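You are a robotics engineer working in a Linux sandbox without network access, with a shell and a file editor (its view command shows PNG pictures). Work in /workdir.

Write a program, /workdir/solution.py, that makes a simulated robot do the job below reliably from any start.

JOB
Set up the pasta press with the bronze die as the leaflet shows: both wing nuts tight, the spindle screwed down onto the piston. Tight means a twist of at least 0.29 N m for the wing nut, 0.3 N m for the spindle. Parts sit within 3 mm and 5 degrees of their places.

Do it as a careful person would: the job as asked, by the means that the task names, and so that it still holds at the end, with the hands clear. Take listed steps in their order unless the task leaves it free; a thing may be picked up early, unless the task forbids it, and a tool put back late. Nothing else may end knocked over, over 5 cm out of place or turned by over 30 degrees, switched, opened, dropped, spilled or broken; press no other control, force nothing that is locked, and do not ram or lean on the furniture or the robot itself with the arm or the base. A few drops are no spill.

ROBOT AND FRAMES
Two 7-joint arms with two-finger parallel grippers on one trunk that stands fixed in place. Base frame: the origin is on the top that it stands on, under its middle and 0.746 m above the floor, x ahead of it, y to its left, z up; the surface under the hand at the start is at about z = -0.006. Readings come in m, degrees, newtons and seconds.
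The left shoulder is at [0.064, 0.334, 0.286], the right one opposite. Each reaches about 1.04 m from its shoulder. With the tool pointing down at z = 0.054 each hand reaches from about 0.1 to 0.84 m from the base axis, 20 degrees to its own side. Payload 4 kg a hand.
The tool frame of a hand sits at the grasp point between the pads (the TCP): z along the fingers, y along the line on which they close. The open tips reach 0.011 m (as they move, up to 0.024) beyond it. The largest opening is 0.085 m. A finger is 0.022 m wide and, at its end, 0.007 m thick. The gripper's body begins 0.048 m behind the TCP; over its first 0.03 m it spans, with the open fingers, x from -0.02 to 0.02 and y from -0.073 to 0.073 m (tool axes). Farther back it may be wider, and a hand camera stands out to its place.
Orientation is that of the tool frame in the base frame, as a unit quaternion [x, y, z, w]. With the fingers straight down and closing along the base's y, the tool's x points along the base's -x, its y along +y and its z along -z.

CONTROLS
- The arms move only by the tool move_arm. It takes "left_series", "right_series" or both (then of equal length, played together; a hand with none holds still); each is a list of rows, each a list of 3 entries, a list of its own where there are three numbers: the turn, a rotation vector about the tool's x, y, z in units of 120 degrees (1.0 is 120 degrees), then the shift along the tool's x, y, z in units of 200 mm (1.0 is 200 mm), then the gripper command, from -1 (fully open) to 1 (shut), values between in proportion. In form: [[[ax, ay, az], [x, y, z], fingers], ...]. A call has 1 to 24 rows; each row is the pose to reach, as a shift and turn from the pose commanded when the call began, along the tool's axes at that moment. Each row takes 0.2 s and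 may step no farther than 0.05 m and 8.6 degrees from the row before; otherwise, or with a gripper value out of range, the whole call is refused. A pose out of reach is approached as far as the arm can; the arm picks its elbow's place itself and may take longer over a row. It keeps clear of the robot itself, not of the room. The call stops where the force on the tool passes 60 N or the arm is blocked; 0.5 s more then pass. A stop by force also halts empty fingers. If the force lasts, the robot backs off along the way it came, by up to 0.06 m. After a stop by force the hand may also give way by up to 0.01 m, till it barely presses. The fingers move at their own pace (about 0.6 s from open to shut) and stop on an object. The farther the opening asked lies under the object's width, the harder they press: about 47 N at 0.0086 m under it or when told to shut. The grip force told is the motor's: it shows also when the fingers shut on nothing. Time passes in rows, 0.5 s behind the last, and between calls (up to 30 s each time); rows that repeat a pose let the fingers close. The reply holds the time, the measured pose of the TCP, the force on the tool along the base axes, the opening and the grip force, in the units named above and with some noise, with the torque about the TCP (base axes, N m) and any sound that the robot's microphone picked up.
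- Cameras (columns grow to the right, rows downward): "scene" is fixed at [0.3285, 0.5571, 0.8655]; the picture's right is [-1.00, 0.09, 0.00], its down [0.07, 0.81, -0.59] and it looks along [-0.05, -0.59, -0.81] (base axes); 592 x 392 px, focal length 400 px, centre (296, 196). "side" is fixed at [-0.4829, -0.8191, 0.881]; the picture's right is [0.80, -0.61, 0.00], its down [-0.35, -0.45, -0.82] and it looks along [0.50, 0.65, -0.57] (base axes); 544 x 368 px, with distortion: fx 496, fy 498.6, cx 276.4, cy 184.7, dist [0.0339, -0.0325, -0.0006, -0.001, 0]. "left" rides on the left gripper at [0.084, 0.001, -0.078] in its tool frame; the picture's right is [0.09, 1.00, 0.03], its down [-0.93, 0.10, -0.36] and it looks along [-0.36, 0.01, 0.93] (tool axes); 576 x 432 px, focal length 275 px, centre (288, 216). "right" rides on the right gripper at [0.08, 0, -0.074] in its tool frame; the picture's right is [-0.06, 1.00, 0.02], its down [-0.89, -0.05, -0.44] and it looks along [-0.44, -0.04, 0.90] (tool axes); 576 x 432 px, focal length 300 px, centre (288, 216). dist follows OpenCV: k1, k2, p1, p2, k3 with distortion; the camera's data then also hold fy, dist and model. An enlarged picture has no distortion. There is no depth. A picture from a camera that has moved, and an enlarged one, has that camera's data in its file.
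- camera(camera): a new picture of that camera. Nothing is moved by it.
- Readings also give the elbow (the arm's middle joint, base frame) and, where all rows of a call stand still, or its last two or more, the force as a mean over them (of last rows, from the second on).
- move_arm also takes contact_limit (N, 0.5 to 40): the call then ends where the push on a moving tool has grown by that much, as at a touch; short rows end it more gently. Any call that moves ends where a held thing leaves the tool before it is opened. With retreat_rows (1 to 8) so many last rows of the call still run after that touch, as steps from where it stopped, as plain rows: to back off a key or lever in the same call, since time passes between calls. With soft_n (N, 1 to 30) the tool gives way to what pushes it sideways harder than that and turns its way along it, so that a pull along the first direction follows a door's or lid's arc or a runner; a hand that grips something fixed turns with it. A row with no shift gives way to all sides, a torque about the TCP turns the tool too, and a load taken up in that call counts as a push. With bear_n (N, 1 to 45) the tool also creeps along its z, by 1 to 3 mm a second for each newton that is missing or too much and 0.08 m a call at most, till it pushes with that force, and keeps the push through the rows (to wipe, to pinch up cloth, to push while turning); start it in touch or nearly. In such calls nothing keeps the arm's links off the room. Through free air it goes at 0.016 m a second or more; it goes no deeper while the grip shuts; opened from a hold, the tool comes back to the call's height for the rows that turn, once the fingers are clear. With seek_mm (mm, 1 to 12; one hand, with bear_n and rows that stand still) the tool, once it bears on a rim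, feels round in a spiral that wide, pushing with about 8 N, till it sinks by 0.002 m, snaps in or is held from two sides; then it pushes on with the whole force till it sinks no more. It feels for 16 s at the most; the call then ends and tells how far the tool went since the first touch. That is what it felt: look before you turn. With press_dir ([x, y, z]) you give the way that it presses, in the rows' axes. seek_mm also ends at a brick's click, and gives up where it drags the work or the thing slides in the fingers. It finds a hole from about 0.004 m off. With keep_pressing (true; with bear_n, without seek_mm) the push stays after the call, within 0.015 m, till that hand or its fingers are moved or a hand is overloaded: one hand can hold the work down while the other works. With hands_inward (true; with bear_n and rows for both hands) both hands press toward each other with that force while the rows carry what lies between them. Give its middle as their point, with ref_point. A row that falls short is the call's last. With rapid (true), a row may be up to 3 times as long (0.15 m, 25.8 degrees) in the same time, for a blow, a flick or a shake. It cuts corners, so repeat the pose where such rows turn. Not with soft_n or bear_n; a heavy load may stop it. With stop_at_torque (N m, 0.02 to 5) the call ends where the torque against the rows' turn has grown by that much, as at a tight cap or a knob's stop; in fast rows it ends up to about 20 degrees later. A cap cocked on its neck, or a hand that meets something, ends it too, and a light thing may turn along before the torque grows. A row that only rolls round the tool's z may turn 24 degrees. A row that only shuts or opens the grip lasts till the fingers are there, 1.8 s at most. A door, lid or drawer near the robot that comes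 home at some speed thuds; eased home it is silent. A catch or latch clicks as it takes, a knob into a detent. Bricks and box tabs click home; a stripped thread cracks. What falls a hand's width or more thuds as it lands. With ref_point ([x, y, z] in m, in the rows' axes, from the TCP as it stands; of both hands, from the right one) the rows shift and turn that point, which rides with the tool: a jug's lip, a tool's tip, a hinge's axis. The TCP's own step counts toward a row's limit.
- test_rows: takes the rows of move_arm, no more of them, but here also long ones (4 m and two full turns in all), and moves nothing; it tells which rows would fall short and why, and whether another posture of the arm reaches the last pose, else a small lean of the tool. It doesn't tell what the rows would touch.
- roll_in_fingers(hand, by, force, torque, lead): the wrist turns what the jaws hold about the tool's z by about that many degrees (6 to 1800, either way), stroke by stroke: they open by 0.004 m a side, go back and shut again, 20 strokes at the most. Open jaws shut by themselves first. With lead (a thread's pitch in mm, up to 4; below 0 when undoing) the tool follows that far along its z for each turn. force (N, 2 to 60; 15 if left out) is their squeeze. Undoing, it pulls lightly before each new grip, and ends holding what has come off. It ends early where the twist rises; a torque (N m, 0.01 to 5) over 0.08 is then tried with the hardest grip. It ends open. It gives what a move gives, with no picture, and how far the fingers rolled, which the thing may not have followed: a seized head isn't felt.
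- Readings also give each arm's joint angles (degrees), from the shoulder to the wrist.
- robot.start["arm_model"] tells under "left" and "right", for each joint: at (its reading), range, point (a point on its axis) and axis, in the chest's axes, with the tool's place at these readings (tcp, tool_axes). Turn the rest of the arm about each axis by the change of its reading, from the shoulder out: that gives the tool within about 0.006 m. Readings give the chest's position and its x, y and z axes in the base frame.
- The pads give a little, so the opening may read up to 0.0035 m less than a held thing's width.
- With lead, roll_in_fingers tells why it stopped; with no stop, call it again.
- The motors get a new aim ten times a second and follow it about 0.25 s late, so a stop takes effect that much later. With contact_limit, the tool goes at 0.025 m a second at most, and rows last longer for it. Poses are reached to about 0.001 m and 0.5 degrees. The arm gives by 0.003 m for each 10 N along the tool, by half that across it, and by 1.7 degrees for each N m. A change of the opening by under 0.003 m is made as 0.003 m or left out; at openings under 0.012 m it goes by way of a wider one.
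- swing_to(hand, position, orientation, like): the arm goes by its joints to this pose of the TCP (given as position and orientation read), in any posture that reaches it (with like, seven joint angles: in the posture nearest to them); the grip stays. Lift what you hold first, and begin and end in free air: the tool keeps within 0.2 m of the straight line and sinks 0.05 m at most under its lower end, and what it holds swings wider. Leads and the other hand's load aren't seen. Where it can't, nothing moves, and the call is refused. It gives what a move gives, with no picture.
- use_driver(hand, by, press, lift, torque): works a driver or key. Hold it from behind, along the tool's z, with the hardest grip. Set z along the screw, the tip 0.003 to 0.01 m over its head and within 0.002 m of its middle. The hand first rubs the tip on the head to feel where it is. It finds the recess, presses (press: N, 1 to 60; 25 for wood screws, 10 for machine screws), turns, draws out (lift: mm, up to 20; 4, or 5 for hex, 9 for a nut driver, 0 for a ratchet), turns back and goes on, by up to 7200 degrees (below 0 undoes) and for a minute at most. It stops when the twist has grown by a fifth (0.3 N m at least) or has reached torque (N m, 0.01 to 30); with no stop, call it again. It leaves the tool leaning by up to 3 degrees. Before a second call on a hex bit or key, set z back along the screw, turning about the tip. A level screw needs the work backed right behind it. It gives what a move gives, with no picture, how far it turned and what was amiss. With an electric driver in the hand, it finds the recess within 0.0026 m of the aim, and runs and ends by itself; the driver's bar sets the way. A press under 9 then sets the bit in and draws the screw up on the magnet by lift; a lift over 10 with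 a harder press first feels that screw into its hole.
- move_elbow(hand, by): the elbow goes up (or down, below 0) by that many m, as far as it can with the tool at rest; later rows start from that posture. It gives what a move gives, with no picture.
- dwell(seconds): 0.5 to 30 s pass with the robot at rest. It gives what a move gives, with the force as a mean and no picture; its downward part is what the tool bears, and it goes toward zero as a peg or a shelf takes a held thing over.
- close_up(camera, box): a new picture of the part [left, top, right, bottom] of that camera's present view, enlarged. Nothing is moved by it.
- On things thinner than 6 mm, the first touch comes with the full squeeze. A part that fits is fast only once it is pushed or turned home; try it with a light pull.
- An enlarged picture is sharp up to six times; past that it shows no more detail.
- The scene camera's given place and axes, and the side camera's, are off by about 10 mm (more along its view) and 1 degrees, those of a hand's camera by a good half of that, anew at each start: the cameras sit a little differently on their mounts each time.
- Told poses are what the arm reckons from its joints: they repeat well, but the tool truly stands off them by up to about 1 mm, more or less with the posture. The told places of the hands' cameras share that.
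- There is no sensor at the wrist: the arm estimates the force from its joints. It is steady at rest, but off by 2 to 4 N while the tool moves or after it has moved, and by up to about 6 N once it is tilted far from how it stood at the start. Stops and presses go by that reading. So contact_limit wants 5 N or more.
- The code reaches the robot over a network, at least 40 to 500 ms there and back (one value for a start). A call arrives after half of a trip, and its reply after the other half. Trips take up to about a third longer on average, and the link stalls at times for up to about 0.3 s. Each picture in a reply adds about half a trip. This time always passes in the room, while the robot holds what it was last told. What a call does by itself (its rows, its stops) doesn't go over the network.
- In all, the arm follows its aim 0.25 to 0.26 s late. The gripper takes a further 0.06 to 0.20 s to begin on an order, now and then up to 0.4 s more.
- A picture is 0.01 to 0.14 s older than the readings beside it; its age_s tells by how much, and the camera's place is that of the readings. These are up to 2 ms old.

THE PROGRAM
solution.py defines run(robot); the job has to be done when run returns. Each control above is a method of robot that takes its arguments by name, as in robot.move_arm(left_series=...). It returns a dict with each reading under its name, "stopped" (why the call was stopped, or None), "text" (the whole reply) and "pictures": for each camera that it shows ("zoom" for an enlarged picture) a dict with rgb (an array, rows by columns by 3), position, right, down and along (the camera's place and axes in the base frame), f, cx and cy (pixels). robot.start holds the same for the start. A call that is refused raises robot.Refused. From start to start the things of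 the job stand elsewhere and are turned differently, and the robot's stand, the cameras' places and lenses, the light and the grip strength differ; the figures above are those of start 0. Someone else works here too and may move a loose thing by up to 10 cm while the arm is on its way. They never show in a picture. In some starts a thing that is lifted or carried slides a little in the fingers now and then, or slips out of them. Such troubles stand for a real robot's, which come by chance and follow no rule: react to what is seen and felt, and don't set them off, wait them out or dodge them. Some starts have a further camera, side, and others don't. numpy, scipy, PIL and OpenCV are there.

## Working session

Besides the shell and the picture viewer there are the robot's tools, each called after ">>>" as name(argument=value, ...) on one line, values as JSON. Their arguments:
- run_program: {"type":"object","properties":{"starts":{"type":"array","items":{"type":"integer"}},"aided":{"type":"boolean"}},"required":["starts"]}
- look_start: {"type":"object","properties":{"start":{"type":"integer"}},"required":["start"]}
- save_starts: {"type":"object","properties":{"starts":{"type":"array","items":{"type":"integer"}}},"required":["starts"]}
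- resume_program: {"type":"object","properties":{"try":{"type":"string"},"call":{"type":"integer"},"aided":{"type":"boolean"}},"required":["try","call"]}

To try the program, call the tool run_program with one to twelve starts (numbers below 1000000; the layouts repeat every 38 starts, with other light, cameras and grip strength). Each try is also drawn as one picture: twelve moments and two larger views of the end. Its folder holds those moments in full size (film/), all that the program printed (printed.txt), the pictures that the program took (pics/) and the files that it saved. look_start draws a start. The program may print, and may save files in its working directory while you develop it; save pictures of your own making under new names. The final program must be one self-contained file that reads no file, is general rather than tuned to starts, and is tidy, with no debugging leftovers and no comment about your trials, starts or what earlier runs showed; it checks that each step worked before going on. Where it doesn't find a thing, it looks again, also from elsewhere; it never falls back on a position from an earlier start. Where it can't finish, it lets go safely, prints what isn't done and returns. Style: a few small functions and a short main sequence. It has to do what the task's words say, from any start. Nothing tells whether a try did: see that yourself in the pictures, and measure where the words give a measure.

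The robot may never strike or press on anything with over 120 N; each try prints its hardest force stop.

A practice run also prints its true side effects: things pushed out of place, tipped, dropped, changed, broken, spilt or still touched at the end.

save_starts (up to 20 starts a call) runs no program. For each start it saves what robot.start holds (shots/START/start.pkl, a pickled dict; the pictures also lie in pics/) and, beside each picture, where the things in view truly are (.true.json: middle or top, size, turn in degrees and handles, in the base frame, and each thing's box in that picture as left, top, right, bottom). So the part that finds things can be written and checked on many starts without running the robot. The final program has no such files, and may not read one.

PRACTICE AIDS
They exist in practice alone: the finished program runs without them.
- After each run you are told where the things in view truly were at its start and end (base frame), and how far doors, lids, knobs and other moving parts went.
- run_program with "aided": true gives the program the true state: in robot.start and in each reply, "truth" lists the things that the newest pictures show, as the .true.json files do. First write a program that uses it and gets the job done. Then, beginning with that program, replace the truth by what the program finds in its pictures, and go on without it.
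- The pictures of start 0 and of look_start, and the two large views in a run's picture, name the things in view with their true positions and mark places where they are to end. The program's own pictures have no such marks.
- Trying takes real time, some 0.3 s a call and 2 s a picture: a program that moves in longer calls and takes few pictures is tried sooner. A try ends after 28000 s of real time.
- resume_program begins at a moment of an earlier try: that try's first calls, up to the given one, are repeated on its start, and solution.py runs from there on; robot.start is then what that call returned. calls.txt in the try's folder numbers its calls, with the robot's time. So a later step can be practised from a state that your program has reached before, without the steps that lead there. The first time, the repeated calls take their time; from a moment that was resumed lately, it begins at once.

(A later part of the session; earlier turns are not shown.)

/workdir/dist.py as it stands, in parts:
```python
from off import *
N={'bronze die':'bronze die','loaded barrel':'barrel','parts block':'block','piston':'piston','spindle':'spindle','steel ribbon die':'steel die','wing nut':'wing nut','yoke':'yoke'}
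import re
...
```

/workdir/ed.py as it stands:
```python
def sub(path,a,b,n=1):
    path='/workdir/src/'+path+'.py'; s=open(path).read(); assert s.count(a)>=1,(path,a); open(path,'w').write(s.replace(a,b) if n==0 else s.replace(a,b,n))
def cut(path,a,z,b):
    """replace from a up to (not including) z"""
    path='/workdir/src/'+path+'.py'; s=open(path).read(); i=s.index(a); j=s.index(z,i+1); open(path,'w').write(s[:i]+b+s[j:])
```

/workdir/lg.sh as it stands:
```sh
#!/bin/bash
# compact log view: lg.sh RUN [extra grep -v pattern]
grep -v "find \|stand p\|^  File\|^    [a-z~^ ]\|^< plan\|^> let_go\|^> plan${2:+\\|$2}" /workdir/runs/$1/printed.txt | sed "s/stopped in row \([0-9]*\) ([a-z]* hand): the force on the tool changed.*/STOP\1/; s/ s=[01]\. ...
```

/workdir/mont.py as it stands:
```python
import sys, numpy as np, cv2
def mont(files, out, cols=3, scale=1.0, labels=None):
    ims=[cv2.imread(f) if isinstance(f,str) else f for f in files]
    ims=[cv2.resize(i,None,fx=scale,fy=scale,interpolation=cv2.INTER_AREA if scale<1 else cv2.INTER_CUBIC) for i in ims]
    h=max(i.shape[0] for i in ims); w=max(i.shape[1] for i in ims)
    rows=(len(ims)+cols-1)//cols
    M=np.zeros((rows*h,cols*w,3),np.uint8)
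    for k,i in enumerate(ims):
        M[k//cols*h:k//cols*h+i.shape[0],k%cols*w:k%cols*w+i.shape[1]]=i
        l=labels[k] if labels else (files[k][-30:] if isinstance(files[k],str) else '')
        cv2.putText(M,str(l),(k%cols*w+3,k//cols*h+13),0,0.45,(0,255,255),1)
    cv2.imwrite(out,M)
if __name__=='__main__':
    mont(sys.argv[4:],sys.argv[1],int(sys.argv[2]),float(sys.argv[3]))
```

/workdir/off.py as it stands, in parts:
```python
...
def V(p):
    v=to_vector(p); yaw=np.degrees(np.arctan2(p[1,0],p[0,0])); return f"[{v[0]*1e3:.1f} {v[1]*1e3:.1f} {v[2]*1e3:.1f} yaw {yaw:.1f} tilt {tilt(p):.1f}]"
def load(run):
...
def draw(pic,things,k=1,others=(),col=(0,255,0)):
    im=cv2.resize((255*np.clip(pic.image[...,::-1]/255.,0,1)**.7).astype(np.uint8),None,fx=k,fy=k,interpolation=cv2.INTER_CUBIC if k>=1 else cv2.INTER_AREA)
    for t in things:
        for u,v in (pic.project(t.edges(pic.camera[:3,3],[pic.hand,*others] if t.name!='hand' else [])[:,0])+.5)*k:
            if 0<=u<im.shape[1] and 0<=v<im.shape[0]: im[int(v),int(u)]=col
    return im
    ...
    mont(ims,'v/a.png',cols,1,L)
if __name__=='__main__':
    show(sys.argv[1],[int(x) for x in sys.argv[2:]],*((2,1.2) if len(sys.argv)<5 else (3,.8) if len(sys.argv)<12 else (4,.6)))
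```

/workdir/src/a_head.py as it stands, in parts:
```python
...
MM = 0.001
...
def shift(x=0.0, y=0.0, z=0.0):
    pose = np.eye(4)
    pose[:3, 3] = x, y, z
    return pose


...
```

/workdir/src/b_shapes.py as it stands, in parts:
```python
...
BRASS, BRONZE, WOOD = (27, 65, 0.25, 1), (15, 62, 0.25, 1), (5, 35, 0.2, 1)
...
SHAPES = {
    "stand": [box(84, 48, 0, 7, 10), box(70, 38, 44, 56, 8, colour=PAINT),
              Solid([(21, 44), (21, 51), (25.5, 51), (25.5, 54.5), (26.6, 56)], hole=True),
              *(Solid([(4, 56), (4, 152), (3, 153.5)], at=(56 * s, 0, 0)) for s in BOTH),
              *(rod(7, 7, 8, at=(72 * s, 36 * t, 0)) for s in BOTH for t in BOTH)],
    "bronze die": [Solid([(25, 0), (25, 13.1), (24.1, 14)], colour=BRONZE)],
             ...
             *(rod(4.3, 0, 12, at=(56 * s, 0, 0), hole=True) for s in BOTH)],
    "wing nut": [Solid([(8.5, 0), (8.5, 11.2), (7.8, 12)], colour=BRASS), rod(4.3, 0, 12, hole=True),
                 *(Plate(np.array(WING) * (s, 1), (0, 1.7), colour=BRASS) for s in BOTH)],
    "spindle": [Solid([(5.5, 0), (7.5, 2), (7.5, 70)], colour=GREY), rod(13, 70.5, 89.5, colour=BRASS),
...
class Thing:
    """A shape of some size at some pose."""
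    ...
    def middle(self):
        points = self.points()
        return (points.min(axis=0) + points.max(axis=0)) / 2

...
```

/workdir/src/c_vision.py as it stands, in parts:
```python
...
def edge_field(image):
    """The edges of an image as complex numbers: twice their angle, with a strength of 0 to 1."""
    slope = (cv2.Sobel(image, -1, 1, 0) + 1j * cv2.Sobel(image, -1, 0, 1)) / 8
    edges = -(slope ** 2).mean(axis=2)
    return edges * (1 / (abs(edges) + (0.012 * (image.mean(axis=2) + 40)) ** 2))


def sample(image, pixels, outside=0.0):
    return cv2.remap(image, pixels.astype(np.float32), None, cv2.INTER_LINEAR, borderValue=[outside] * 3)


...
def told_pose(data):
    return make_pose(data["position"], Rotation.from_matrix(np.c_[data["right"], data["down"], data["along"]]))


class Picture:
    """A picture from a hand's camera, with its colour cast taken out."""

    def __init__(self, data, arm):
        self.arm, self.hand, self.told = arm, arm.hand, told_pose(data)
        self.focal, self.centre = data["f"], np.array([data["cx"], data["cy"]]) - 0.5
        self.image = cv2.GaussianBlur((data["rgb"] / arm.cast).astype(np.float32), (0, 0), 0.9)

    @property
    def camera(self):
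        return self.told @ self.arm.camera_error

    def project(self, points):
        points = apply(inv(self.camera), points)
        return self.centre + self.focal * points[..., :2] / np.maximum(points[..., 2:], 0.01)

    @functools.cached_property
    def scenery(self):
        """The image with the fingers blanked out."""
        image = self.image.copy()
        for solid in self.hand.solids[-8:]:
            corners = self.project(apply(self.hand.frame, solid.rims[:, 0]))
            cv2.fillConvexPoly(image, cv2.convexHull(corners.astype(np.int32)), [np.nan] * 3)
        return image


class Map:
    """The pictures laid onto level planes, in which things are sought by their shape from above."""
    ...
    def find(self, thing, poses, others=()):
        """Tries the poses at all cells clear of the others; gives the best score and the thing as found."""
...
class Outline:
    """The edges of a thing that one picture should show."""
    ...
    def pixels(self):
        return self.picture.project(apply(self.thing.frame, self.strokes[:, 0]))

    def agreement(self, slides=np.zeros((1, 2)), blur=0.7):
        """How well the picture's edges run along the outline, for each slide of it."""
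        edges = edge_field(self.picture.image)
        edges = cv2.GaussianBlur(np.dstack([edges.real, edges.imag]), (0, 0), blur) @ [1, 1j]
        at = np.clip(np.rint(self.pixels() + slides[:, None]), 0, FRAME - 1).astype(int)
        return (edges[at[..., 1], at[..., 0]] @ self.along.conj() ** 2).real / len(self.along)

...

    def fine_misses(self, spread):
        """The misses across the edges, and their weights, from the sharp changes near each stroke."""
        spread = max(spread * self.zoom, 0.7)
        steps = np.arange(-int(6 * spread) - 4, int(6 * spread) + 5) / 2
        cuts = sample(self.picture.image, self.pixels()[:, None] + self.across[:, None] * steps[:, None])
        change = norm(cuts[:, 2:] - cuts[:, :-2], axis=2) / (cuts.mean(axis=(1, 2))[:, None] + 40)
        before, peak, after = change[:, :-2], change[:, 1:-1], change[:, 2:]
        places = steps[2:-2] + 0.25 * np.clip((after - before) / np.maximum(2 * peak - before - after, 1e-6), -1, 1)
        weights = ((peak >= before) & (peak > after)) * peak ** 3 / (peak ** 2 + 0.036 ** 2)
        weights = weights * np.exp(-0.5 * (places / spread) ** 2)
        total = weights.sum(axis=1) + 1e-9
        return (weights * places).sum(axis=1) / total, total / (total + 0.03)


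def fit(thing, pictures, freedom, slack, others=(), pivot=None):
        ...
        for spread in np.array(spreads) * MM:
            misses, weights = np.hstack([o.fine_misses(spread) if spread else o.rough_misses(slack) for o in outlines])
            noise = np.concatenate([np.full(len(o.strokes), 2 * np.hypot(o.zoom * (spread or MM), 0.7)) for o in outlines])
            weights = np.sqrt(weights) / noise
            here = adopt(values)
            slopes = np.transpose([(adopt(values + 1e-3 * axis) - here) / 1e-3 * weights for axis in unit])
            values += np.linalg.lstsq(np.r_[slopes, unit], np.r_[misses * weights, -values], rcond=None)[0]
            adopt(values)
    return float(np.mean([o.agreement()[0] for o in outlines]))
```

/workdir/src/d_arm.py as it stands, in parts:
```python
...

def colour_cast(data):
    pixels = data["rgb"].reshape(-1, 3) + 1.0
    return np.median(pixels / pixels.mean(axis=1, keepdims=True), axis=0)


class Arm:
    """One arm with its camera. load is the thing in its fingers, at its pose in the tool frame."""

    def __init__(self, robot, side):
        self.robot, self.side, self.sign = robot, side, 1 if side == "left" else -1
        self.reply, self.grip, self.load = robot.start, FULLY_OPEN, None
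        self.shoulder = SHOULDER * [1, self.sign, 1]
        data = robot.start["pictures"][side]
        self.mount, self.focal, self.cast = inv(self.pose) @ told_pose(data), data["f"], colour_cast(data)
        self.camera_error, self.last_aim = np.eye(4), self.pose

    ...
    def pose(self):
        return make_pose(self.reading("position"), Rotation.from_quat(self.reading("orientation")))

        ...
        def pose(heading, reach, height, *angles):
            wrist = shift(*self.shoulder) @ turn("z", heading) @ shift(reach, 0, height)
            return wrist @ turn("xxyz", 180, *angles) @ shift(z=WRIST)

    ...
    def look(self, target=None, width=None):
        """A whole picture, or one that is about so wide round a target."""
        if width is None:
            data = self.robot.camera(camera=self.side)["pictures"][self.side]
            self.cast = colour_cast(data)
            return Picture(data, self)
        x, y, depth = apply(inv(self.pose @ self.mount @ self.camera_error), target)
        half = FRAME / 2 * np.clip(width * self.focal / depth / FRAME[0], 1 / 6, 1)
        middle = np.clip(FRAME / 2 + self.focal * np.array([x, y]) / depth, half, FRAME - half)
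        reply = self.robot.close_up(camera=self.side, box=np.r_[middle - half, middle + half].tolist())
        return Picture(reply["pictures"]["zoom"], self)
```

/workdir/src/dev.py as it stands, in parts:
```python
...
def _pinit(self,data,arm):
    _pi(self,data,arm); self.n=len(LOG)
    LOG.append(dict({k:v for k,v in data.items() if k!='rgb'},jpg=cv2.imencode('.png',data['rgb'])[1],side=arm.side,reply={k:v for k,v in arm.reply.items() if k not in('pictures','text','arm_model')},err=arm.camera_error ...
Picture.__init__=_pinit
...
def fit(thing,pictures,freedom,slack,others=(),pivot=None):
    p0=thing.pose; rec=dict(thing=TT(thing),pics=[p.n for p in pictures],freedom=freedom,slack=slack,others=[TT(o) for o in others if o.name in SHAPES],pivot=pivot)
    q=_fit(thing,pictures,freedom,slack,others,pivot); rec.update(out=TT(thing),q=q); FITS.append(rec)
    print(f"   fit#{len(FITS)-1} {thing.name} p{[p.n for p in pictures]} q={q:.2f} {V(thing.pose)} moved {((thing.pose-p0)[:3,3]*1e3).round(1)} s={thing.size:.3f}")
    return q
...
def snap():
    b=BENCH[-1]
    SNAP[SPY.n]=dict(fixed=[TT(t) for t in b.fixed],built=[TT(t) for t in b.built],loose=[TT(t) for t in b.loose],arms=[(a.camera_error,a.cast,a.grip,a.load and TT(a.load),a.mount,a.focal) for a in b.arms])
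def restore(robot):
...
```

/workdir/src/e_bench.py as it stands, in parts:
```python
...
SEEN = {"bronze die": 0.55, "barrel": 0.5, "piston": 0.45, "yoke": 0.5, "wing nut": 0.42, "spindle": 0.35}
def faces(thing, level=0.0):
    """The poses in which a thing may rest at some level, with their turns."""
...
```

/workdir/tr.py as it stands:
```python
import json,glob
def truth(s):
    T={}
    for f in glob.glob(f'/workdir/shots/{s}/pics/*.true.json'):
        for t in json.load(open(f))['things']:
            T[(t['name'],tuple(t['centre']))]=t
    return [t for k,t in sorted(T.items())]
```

```bash
cd /workdir && tail -c 3500 runs/028_start5/printed.txt | tr -s ' ' | tail -8 | cut -c1-600; ./lg.sh 028_start5 | sed -n '/> tighten/,/install.*spindle/p' | grep -v "fit.*wing nut\| cl \[" | cut -c1-170 | sed "s/{'bear_n': 5, 'stop_at_torque': /b/; s/{'stop_at_torque': /s/" | tail -42
```

```text
BUILT bronze die [-0. -0.3 50.4] 0.7
BUILT barrel [-1.3 -0.2 56.2] 0.3
BUILT piston [ -1.8 0.3 109. ] 0.9
BUILT yoke [ -0.1 0.6 129.6] 0.7
BUILT wing nut [ 56. 0.8 141.4] 0.0
BUILT wing nut [-56.2 0.3 143. ] 0.0
END c885 t1621 r1556
 
   fit#80 yoke p[86, 87] q=0.83 [329.3 48.6 127.9 y88.3 t0.4] moved [-0.3 -0.2 -1.2]
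< gauge 0.00347
> wind c489 t914 r875   wing nut[327.8 -6.8 143.1 y136.9 t0.0] 557.42461 15 0.40000
   c493 t928 r b0.4} [328.4 -6.6 170.7 y-84.5 t179.9] F[-1.6, -0.9, 6.5] T[0.04, -0.09, 0.01] w16.5 g73.9  
   c500 t945 r b0.4} [328.2 -6.8 170.0 y-84.8 t179.7] F[-1.7, -0.2, 4.7] T[-0.07, -0.17, 0.06] w16.5 g68.6  
   c507 t962 r b0.4} [328.2 -6.5 169.3 y-60.7 t179.7] F[-0.1, -0.1, 5.3] T[-0.26, 0.0, -0.04] w16.5 g68.9  
< wind False
> gauge c510 t965 r924   wing nut[327.8 -6.8 140.8 y-60.8 t0.0]
   fit#85 yoke p[88, 89] q=0.82 [329.2 48.5 127.7 y88.3 t0.5] moved [-0.  -0.1 -0.2]
< gauge 0.00137
> wind c517 t975 r932   wing nut[327.7 -6.9 140.8 y-60.7 t0.0] 238.93434 15 0.40000
   c521 t991 r b0.4} [328.4 -6.6 168.2 y-68.6 t180.0] F[0.0, 1.3, 2.7] T[-0.23, -0.04, 0.11] w16.5 g71.9 TORQ15
   c522 t996 r s0.4} [328.4 -6.6 168.1 y-83.2 t180.0] F[0.7, -0.3, 1.5] T[-0.16, 0.08, 0.19] w16.5 g71.3  
   c528 t1008 r b0.4} [328.2 -6.4 167.8 y75.8 t179.8] F[-0.2, 0.7, 0.1] T[0.01, -0.24, -0.09] w16.5 g67.1 TORQ4
   c529 t1012 r s0.4} [328.2 -6.5 167.8 y67.2 t179.6] F[0.0, 0.0, 0.4] T[0.04, -0.29, -0.04] w16.5 g67.2 TORQ12
< wind True
> gauge c531 t1014 r993   wing nut[327.7 -6.9 139.8 y67.4 t0.0]
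   fit#90 yoke p[90, 91] q=0.81 [329.2 48.6 128.0 y88.3 t0.3] moved [-0.1  0.1  0.3]
< gauge 0.00055
> wind c538 t1025 r1003   wing nut[327.6 -6.6 140.2 y93.7 t0.0] 720 2 0.80000
   c542 t1041 r b0.8} [328.2 -6.6 167.7 y47.4 t179.7] F[2.8, -1.2, 3.1] T[0.22, -0.25, 0.82] w16.5 g70.3  
   c543 t1048 r b0.8} [328.3 -6.8 167.4 y9.5 t179.7] F[0.1, 0.4, 1.0] T[-0.31, -0.31, 0.45] w16.5 g71.9 TORQ21
   c544 t1050 r s0.8} [328.3 -6.8 167.4 y9.1 t179.7] F[-0.1, 0.4, -0.7] T[0.07, -0.38, 0.5] w16.5 g71.9 TORQ4
< wind True
> gauge c546 t1052 r1052   wing nut[327.6 -6.6 139.9 y8.9 t0.0]
   fit#95 yoke p[92, 93] q=0.79 [329.3 48.5 128.0 y88.3 t0.2] moved [ 0.1 -0.   0. ]
< gauge 0.00019
> tighten c553 t1061 r1060  4
> run_down c553 t1061 r1060  4
> gauge c553 t1061 r1060   wing nut[331.4 103.3 141.0 y95.2 t0.0]
   fit#100 yoke p[94, 95] q=0.77 [329.6 48.3 128.8 y88.6 t0.6] moved [ 0.3 -0.3  0.8]
< gauge 0.00029
> wind c563 t1084 r1075   wing nut[331.0 103.0 140.8 y95.5 t0.0] 720 2 0.80000
   c567 t1100 l b0.8} [331.1 103.2 168.4 y-117.9 t179.8] F[1.2, -0.1, -1.7] T[0.07, -0.24, 0.36] w16.5 g66.6 TORQ19
   c568 t1106 l s0.8} [331.2 103.4 168.2 y-131.5 t179.8] F[-1.9, 0.8, -1.2] T[-0.06, -0.4, 1.01] w16.8 g67.4  
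   c574 t1120 l b0.8} [331.4 103.2 168.9 y30.6 t179.5] F[1.0, 0.5, -1.1] T[0.17, -0.1, 0.59] w16.8 g68.2 TORQ11
   c575 t1123 l s0.8} [331.5 103.3 168.8 y28.1 t179.5] F[0.0, 0.5, -0.7] T[-0.09, -0.09, 0.56] w16.5 g67.7 TORQ7
< wind True
> gauge c577 t1125 r1142   wing nut[331.0 103.0 140.5 y27.3 t0.0]
   fit#105 yoke p[96, 97] q=0.67 [329.1 48.1 126.8 y89.1 t0.7] moved [-0.6 -0.2 -2. ]
< gauge -0.00022
> install c584 t1134 r1150  spindle
```

```bash
cd /workdir && python3 off.py 028_start5 100 105 106
```

```text
(no output)
```

View /workdir/v/a.png

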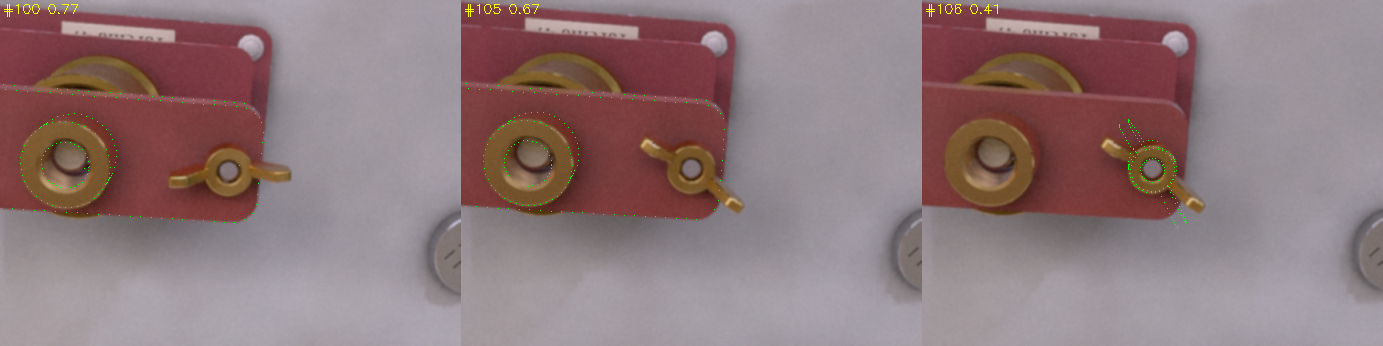

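```bash
cd /workdir && python3 -c "
import cv2,numpy as np
a=cv2.imread('runs/028_start5/film.png')[600:]; b=cv2.imread('runs/028_start0/film.png')[600:]
cv2.imwrite('v/a.png',np.vstack([a,b]))"
```

```text
(no output)
```

View /workdir/v/a.png

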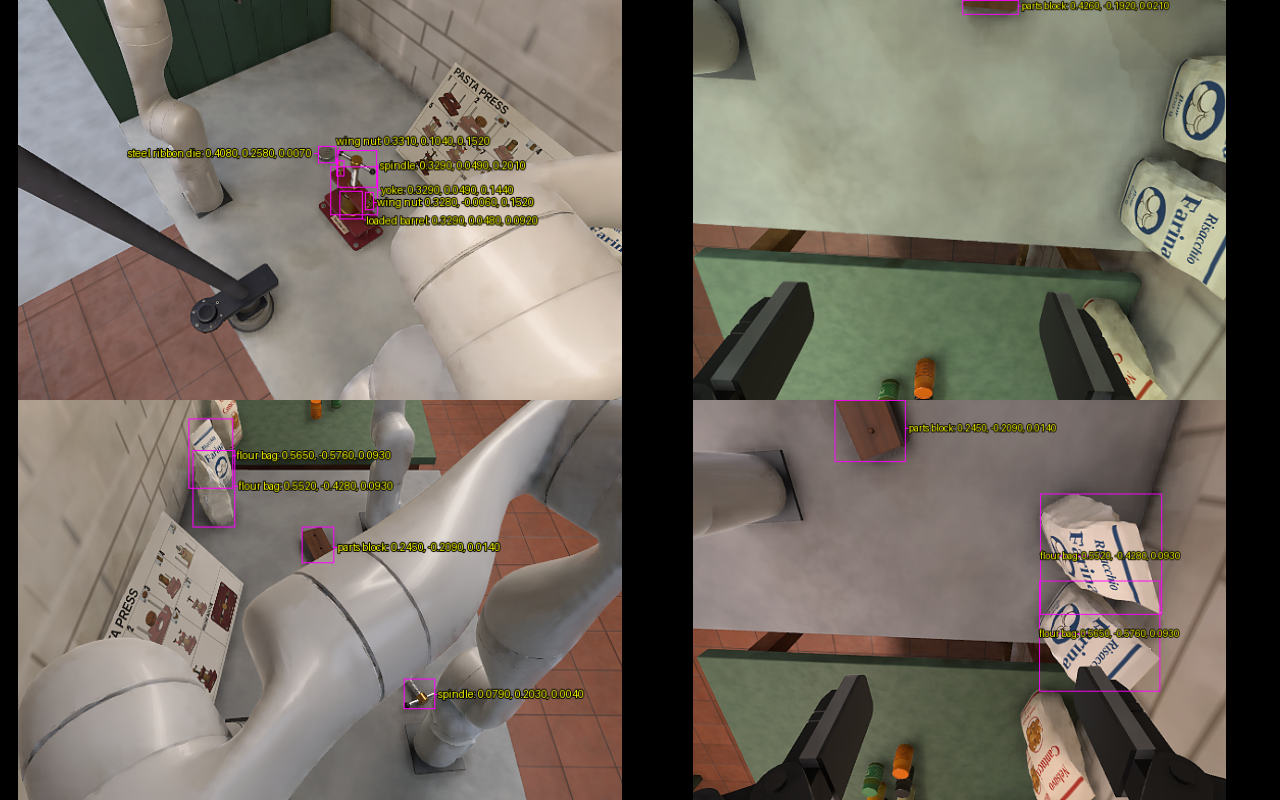

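```bash
cd /workdir && cat > q.py <<'E'
from off import *
def c2(d):
    px=d['rgb'].reshape(-1,3)+1.; r=px/px.mean(1,keepdims=True)
    c=np.ones(3)
    for w in (.25,.12,.06): c=np.median(r[norm(r-c,axis=1)<w],axis=0)
    return c
for run in sorted(glob.glob('runs/028*')):
    arms,P=load(run[5:]); D=load.D
    for side in('left','right'):
        ds=[d for d in D['pics'][:24] if d['side']==side]
        a=np.array([colour_cast(d) for d in ds]); b=np.array([c2(d) for d in ds])
        print(run[5:],side,'start',colour_cast(D['start']['pictures'][side]).round(2),c2(D['start']['pictures'][side]).round(2),'med',np.median(a,0).round(2),np.median(b,0).round(2),'maxdev',abs(a-np.median(b,0)).max().round(3),abs(b-np.median(b,0)).max().round(3))
for s in list(range(20))+list(range(38,58)):
    S=pickle.load(open(f'shots/{s}/start.pkl','rb'))
    print(s,*[abs(colour_cast(S['pictures'][k])-c2(S['pictures'][k])).max().round(2) for k in('left','right')],*[norm(c2(S['pictures'][k])-1).round(2) for k in('left','right')],end=' | ')
E
python3 q.py
```

```text
028_start0 left start [1.03 1.02 0.95] [1.02 1.02 0.96] med [1.03 1.   0.96] [1.03 1.01 0.96] maxdev 0.017 0.018
028_start0 right start [1.1  0.98 0.91] [1.09 0.98 0.93] med [1.05 1.   0.95] [1.05 1.   0.95] maxdev 0.044 0.041
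028_start1 left start [1.07 1.05 0.88] [1.07 1.05 0.89] med [1.04 0.99 0.95] [1.04 0.99 0.97] maxdev 0.062 0.062
028_start1 right start [1.08 1.03 0.87] [1.07 1.03 0.9 ] med [1.06 0.98 0.96] [1.05 0.99 0.96] maxdev 0.067 0.062
028_start3 left start [0.96 1.04 0.98] [0.96 1.04 1.01] med [0.99 1.   1.  ] [0.99 1.01 1.  ] maxdev 0.033 0.034
028_start3 right start [1.1  1.01 0.88] [1.1  1.01 0.89] med [1.1 1.  0.9] [1.1 1.  0.9] maxdev 0.016 0.019
028_start4 left start [1.01 1.   1.  ] [1. 1. 1.] med [0.99 0.97 1.03] [0.98 0.98 1.04] maxdev 0.043 0.041
028_start4 right start [0.94 1.04 1.01] [0.94 1.04 1.02] med [1.01 0.97 1.02] [1.01 0.97 1.02] maxdev 0.069 0.07
028_start5 left start [1.04 1.05 0.91] [1.03 1.05 0.92] med [1.06 1.   0.92] [1.05 1.   0.93] maxdev 0.049 0.049
028_start5 right start [1.03 1.06 0.9 ] [1.03 1.06 0.91] med [1.05 1.01 0.94] [1.04 1.01 0.94] maxdev 0.051 0.052
028_start6 left start [1.07 1.05 0.88] [1.04 1.04 0.92] med [1.04 1.04 0.92] [1.03 1.04 0.93] maxdev 0.028 0.02
028_start6 right start [1.12 0.99 0.89] [1.1  0.99 0.91] med [1.08 1.03 0.88] [1.07 1.03 0.9 ] maxdev 0.053 0.052
0 0.01 0.02 0.05 0.11 | 1 0.0 0.03 0.14 0.13 | 2 0.01 0.01 0.04 0.03 | 3 0.02 0.01 0.05 0.15 | 4 0.01 0.0 0.0 0.07 | 5 0.01 0.01 0.1 0.11 | 6 0.03 0.02 0.1 0.13 | 7 0.01 0.01 0.12 0.1 | 8 0.01 0.01 0.15 0.27 | 9 0.01 0.01 0.09 0.11 | 10 0.0 0.02 0.04 0.11 | 11 0.0 0.0 0.07 0.07 | 12 0.01 0.01 0.14 0.07 | 13 0.01 0.01 0.04 0.07 | 14 0.0 0.0 0.09 0.13 | 15 0.01 0.01 0.11 0.06 | 16 0.01 0.01 0.08 0.19 | 17 0.01 0.0 0.07 0.22 | 18 0.02 0.01 0.12 0.09 | 19 0.0 0.0 0.13 0.2 | 38 0.02 0.03 0.1 0.15 | 39 0.03 0.02 0.12 0.12 | 40 0.01 0.01 0.06 0.11 | 41 0.01 0.01 0.07 0.07 | 42 0.01 0.01 0.04 0.09 | 43 0.01 0.01 0.02 0.09 | 44 0.02 0.01 0.09 0.07 | 45 0.0 0.0 0.11 0.12 | 46 0.01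 0.01 0.15 0.1 | 47 0.02 0.02 0.13 0.17 | 48 0.0 0.02 0.07 0.16 | 49 0.01 0.01 0.1 0.09 | 50 0.01 0.01 0.15 0.19 | 51 0.01 0.0 0.18 0.17 | 52 0.01 0.01 0.02 0.13 | 53 0.01 0.01 0.09 0.2 | 54 0.01 0.01 0.08 0.09 | 55 0.01 0.01 0.05 0.06 | 56 0.0 0.01 0.08 0.07 | 57 0.0 0.01 0.17 0.15 | 
```

```bash
cd /workdir && cat > q.py <<'E'
from off import *
def c2(d):
    px=cv2.GaussianBlur(d['rgb'],(0,0),.9)[::4,::4].reshape(-1,3)+1.; r=px/px.mean(1,keepdims=True)
    return np.median(r[norm(r-1,axis=1)<.25],axis=0)
def c3(d):
    px=cv2.GaussianBlur(d['rgb'],(0,0),.9)[::4,::4].reshape(-1,3)+1.; r=px/px.mean(1,keepdims=True)
    return np.median(r[px.mean(1)>np.median(px.mean(1))],axis=0)
for run in sorted(glob.glob('runs/028*'))+sorted(glob.glob('runs/007*'))[3:]:
    arms,P=load(run[5:]); D=load.D
    ks=set(range(26))|{k for f in D.get('fits') or [] if list(f['freedom'])==[0.003, 0.003, 0.001, 0, 0, 10] for k in f['pics']}
    for side in('left','right'):
        ds=[d for k,d in enumerate(D['pics']) if d['side']==side and k in ks]
        a=np.array([colour_cast(d) for d in ds]); b=np.array([c2(d) for d in ds]); c=np.array([c3(d) for d in ds])
        print(run[5:],side,len(ds),*[abs(x-np.median(b,0)).max().round(3) for x in(a,b,c)],end=' | ')
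    print()
E
python3 q.py
```

```text
028_start0 left 13 0.017 0.017 0.021 | 028_start0 right 23 0.047 0.044 0.044 | 
028_start1 left 23 0.062 0.062 0.062 | 028_start1 right 17 0.065 0.061 0.06 | 
028_start3 left 13 0.035 0.037 0.037 | 028_start3 right 13 0.016 0.02 0.025 | 
028_start4 left 29 0.048 0.045 0.048 | 028_start4 right 13 0.07 0.07 0.069 | 
028_start5 left 21 0.048 0.048 0.048 | 028_start5 right 13 0.051 0.052 0.052 | 
028_start6 left 13 0.025 0.021 0.028 | 028_start6 right 23 0.054 0.053 0.054 | 
007_start12 left 10 0.035 0.037 0.035 | 007_start12 right 10 0.054 0.06 0.066 | 
007_start14 left 10 0.035 0.03 0.029 | 007_start14 right 10 0.057 0.051 0.049 | 
007_start15 left 10 0.091 0.091 0.093 | 007_start15 right 10 0.073 0.075 0.078 | 
007_start17 left 10 0.035 0.037 0.037 | 007_start17 right 10 0.06 0.054 0.053 | 
007_start19 left 10 0.028 0.034 0.027 | 007_start19 right 10 0.022 0.018 0.018 | 
007_start2 left 10 0.029 0.03 0.029 | 007_start2 right 10 0.052 0.049 0.042 | 
007_start3 left 10 0.038 0.041 0.045 | 007_start3 right 10 0.018 0.014 0.02 | 
007_start6 left 10 0.025 0.02 0.026 | 007_start6 right 10 0.053 0.052 0.053 | 
007_start8 left 10 0.067 0.067 0.067 | 007_start8 right 10 0.064 0.061 0.063 | 
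```

```bash
cd /workdir && cat > e1.py <<'E'
from ed import *
sub('c_vision','''    """A picture from a hand's camera, with its colour cast taken out."""''','''    """A picture from a hand's camera."""''')
sub('c_vision','''cv2.GaussianBlur((data["rgb"] / arm.cast).astype(np.float32), (0, 0), 0.9)''','''cv2.GaussianBlur(data["rgb"].astype(np.float32) + 1, (0, 0), 0.9)''')
sub('c_vision','''        """The image with the fingers blanked out."""
        image = self.image.copy()
''','''        """The image without its colour cast, and with the fingers blanked out."""
        image = self.image / np.median(self.image / self.image.mean(axis=2, keepdims=True), axis=(0, 1))
''')
cut('d_arm','def colour_cast','class Arm','')
sub('d_arm','''self.mount, self.focal, self.cast = inv(self.pose) @ told_pose(data), data["f"], colour_cast(data)''','''self.mount, self.focal = inv(self.pose) @ told_pose(data), data["f"]''')
sub('d_arm','''            data = self.robot.camera(camera=self.side)["pictures"][self.side]
            self.cast = colour_cast(data)
            return Picture(data, self)
''','''            return Picture(self.robot.camera(camera=self.side)["pictures"][self.side], self)
''')
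sub('dev',',cast=arm.cast','')
sub('dev','(a.camera_error,a.cast,a.grip,a.load and','(a.camera_error,None,a.grip,a.load and')
E
python3 e1.py; sed -i '/a.cast/d' off.py
cat > q.py <<'E'
from off import *
import re
for col in (BRASS,BRONZE):
  for s in SHAPES['wing nut']:
      if s.colour: s.colour=col
  for run in sorted(glob.glob('runs/028*'))+['runs/024_start2']:
    arms,P=load(run[5:]); F=load.fits; st=Thing(*F[5]['out']); s=int(run.split('start')[1])
    T=truth(s); b=[t for t in T if t['name']=='parts block'][0]
    for k in(24,25): P[k].arm.camera_error=load.D['pics'][k]['err']
    near=Map(P[24:26],np.r_[b['centre'][:2],st.pose[2,3]],(.12,.12),.12/110); oth=[]; out=[]
    for k in range(3):
        nut=Thing('wing nut',size=st.size)
        sc,f=near.find(nut,faces(nut,.034*st.size),oth); q=fit(f,near.pictures,[0.003, 0.003, 0.001, 0, 0, 10], 0.003); oth.append(f)
        out.append(f"{sc:.2f}/{q:.2f} d{min(norm(f.pose[:2,3]-t['centre'][:2]) for t in T if t['name']=='wing nut')*1e3:.0f}")
    print(run[5:],*out,sep=' | ')
E
python3 q.py
```

```text
028_start0 | 0.57/0.62 d0 | 0.55/0.62 d1 | 0.19/0.21 d17
028_start1 | 0.50/0.70 d0 | 0.49/0.64 d0 | 0.18/0.13 d23
028_start3 | 0.66/0.69 d1 | 0.56/0.65 d1 | 0.23/0.23 d16
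028_start4 | 0.57/0.67 d1 | 0.54/0.66 d0 | 0.14/0.13 d11
028_start5 | 0.63/0.70 d1 | 0.57/0.69 d1 | 0.17/0.12 d11
028_start6 | 0.60/0.70 d1 | 0.50/0.67 d0 | 0.19/0.14 d16
024_start2 | 0.00/0.00 d518 | 0.00/0.00 d518 | 0.00/0.00 d518
028_start0 | 0.57/0.62 d0 | 0.55/0.62 d1 | 0.33/0.14 d15
028_start1 | 0.48/0.70 d0 | 0.48/0.64 d0 | 0.31/0.17 d20
028_start3 | 0.66/0.69 d1 | 0.56/0.65 d1 | 0.42/0.42 d43
028_start4 | 0.60/0.67 d1 | 0.54/0.66 d0 | 0.34/0.25 d66
028_start5 | 0.63/0.70 d1 | 0.56/0.69 d1 | 0.38/0.38 d71
028_start6 | 0.60/0.70 d1 | 0.50/0.67 d0 | 0.32/0.24 d61
024_start2 | 0.00/0.00 d518 | 0.00/0.00 d518 | 0.00/0.00 d518
```

```bash
cd /workdir && python3 - <<'E'
from ed import *
sub('b_shapes','(7.8, 12)], colour=BRASS)','(7.8, 12)], colour=BRONZE)')
sub('b_shapes','(0, 1.7), colour=BRASS)','(0, 1.7), colour=BRONZE)')
E
nproc; cat > q.py <<'E'
from off import *
from multiprocessing import Pool
def score(o,tol):
    e=edge_field(o.picture.image); e=cv2.GaussianBlur(np.dstack([e.real,e.imag]),(0,0),.7)
    steps=np.linspace(-1,1,7)*tol*MM*o.zoom
    c=cv2.remap(e,(o.pixels()[:,None]+o.across[:,None]*steps[:,None]).astype(np.float32),None,cv2.INTER_LINEAR)@[1,1j]
    return (c*o.along.conj()[:,None]**2).real.max(1).mean()
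def one(run):
    arms,P=load(run[5:]); R=[]
    for i,f in enumerate(load.fits):
        t=Thing(*f['out']); oth=[Thing(*o) for o in f['others']]
        if t.name=='stand' and len(f['pics'])>1: continue
        for k in f['pics']: P[k].arm.camera_error=load.D['pics'][k]['err']
        O=[o for o in (Outline(t,P[k],oth) for k in f['pics']) if len(o.strokes)>20]
        if O: R.append((t.name,f['q'],[np.mean([score(o,tol) for o in O]) for tol in(.3,.6)],run[5:].replace('_start','/'),i))
    return R
if __name__=='__main__':
    R=sum(Pool(4).map(one,sorted(glob.glob('runs/028*'))),[])
    for n in SEEN:
        r=sorted([x for x in R if x[0]==n],key=lambda x:x[1]); print(n,len(r))
        r=[x for x in r if x[1]<.68]
        if n=='wing nut': r=r[:-40:4]+r[-40::3]
        print('  '+' '.join(f"{x[1]*100:.0f}>{x[2][0]*100:.0f},{x[2][1]*100:.0f}({x[3][4:]}#{x[4]})" for x in r))
E
python3 q.py
```

```text
2
bronze die 36
  -0>3,4(1#9)
barrel 29
  38>64,74(1#22) 40>84,89(1#26) 41>72,82(1#30) 41>76,85(1#28) 44>86,89(1#24) 47>87,90(1#32) 61>89,91(1#29) 63>87,89(1#31) 64>89,91(1#23) 64>87,89(1#25) 64>88,90(1#27)
piston 23
  55>67,72(5#24) 58>73,75(0#24) 62>77,80(6#24) 63>78,80(6#25) 63>78,81(6#29) 65>76,80(5#23) 66>76,81(5#25) 67>80,82(6#26) 68>82,83(6#23)
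yoke 44
  67>78,83(5#105)
wing nut 150
  -1>4,8(4#33) 32>35,38(4#7) 36>45,50(0#109) 37>49,54(5#47) 38>47,53(0#67) 40>49,53(5#96) 41>50,54(5#106) 42>56,63(0#112) 43>53,60(5#46) 44>54,60(0#47) 45>54,61(5#78) 46>57,65(5#83) 47>58,64(0#56) 47>57,64(0#66) 49>59,64(5#97) 52>57,59(4#31) 56>64,70(5#92) 61>76,84(5#39) 61>78,83(5#38) 62>78,83(0#40) 64>82,85(0#37) 64>70,74(1#6) 65>71,74(3#7) 67>77,83(0#59) 67>78,83(0#60) 67>73,76(6#7) 68>85,88(0#72) 68>83,87(5#70)
spindle 33
  3>6,8(0#130) 9>12,15(5#122) 9>12,16(5#129) 11>15,19(5#131) 13>18,21(5#127) 23>26,27(5#128) 28>30,31(5#130) 31>34,39(0#128) 34>36,38(5#126) 35>35,40(0#129) 35>39,42(5#132) 37>41,46(0#134) 38>45,51(0#132) 38>45,51(0#133) 39>45,50(0#135) 46>53,59(0#131) 65>73,80(5#125) 68>76,80(0#125)
```

```bash
cd /workdir && python3 - <<'E'
from ed import *
cut('c_vision','    def agreement(self','    def fine_misses','''    def support(self, slides, blur=0.7):
        """How well the picture's edges run along each stroke (columns) for each slide of it (rows)."""
        edges = edge_field(self.picture.image)
        edges = cv2.GaussianBlur(np.dstack([edges.real, edges.imag]), (0, 0), blur)
        return (sample(edges, self.pixels() + slides * self.zoom) @ [1, 1j] * self.along.conj() ** 2).real

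    def agreement(self):
        return self.support(np.linspace(-0.6, 0.6, 7)[:, None, None] * MM * self.across).max(axis=0).mean()

    def rough_misses(self, slack):
        """The misses across the edges, and their weights, from the best slide of the whole outline."""
        slides = np.array(list(itertools.product(np.linspace(-slack, slack, 31), repeat=2)))
        best = slides[self.support(slides[:, None], max(0.7, slack * self.zoom / 25)).sum(axis=1).argmax()]
        return self.across @ best * self.zoom, np.ones(len(self.across))

''')
sub('c_vision','o.agreement()[0]','o.agreement()')
E
cat > q.py <<'E'
from off import *
arms,P=load('028_start0'); ims=[]
for i in (131,132,134,135):
    f=load.fits[i]; t=Thing(*f['thing']); pics=[P[k] for k in f['pics']]; print(i,V(t.pose),t.middle())
    for k in range(3):
        q=fit(t,pics,[.003,.003,.001,0,0,10],.005,pivot=shift(*t.middle())); print('   ',round(q,2),V(t.pose),t.middle())
    if i in(131,134):
      for p in pics:
        u,v=(p.project(t.middle())*3).astype(int); ims.append(draw(p,[t],3)[v-200:v+200,u-200:u+200])
mont(ims,'v/a.png',4,1)
E
python3 q.py
```

```text
131 [96.7 164.2 1.2 yaw -156.0 tilt 85.5] [0.0659 0.2072 0.0072]
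    0.59 [96.4 164.1 -1.0 yaw -157.0 tilt 85.5] [0.0669 0.2071 0.0049]
    0.58 [94.7 164.3 -3.6 yaw -157.9 tilt 85.5] [0.0662 0.2072 0.0023]
    0.58 [93.8 164.3 -5.3 yaw -158.3 tilt 85.5] [0.0658 0.2072 0.0006]
132 [96.8 164.5 1.2 yaw -156.0 tilt 85.5] [0.0659 0.2075 0.0072]
    0.51 [96.0 163.4 -0.3 yaw -156.8 tilt 85.5] [0.0661 0.2064 0.0057]
    0.52 [95.8 164.9 -3.2 yaw -158.0 tilt 85.5] [0.0675 0.2078 0.0028]
    0.51 [95.1 165.1 -5.1 yaw -158.2 tilt 85.5] [0.067  0.2079 0.0008]
134 [96.4 164.3 1.2 yaw -156.0 tilt 85.5] [0.0656 0.2073 0.0072]
    0.47 [99.2 165.2 0.1 yaw -154.3 tilt 85.5] [0.0664 0.2083 0.006 ]
    0.45 [99.0 165.3 -1.0 yaw -153.8 tilt 85.5] [0.0655 0.2084 0.005 ]
    0.44 [98.7 165.4 -1.7 yaw -153.9 tilt 85.5] [0.0653 0.2085 0.0043]
135 [92.3 161.9 1.2 yaw -162.0 tilt 85.5] [0.0689 0.2046 0.0072]
    0.5 [91.9 163.1 0.4 yaw -160.1 tilt 85.5] [0.0661 0.2058 0.0064]
    0.55 [91.9 163.3 -3.9 yaw -159.6 tilt 85.5] [0.0654 0.206  0.002 ]
    0.55 [91.3 163.2 -5.5 yaw -159.7 tilt 85.5] [0.065  0.206  0.0005]
```

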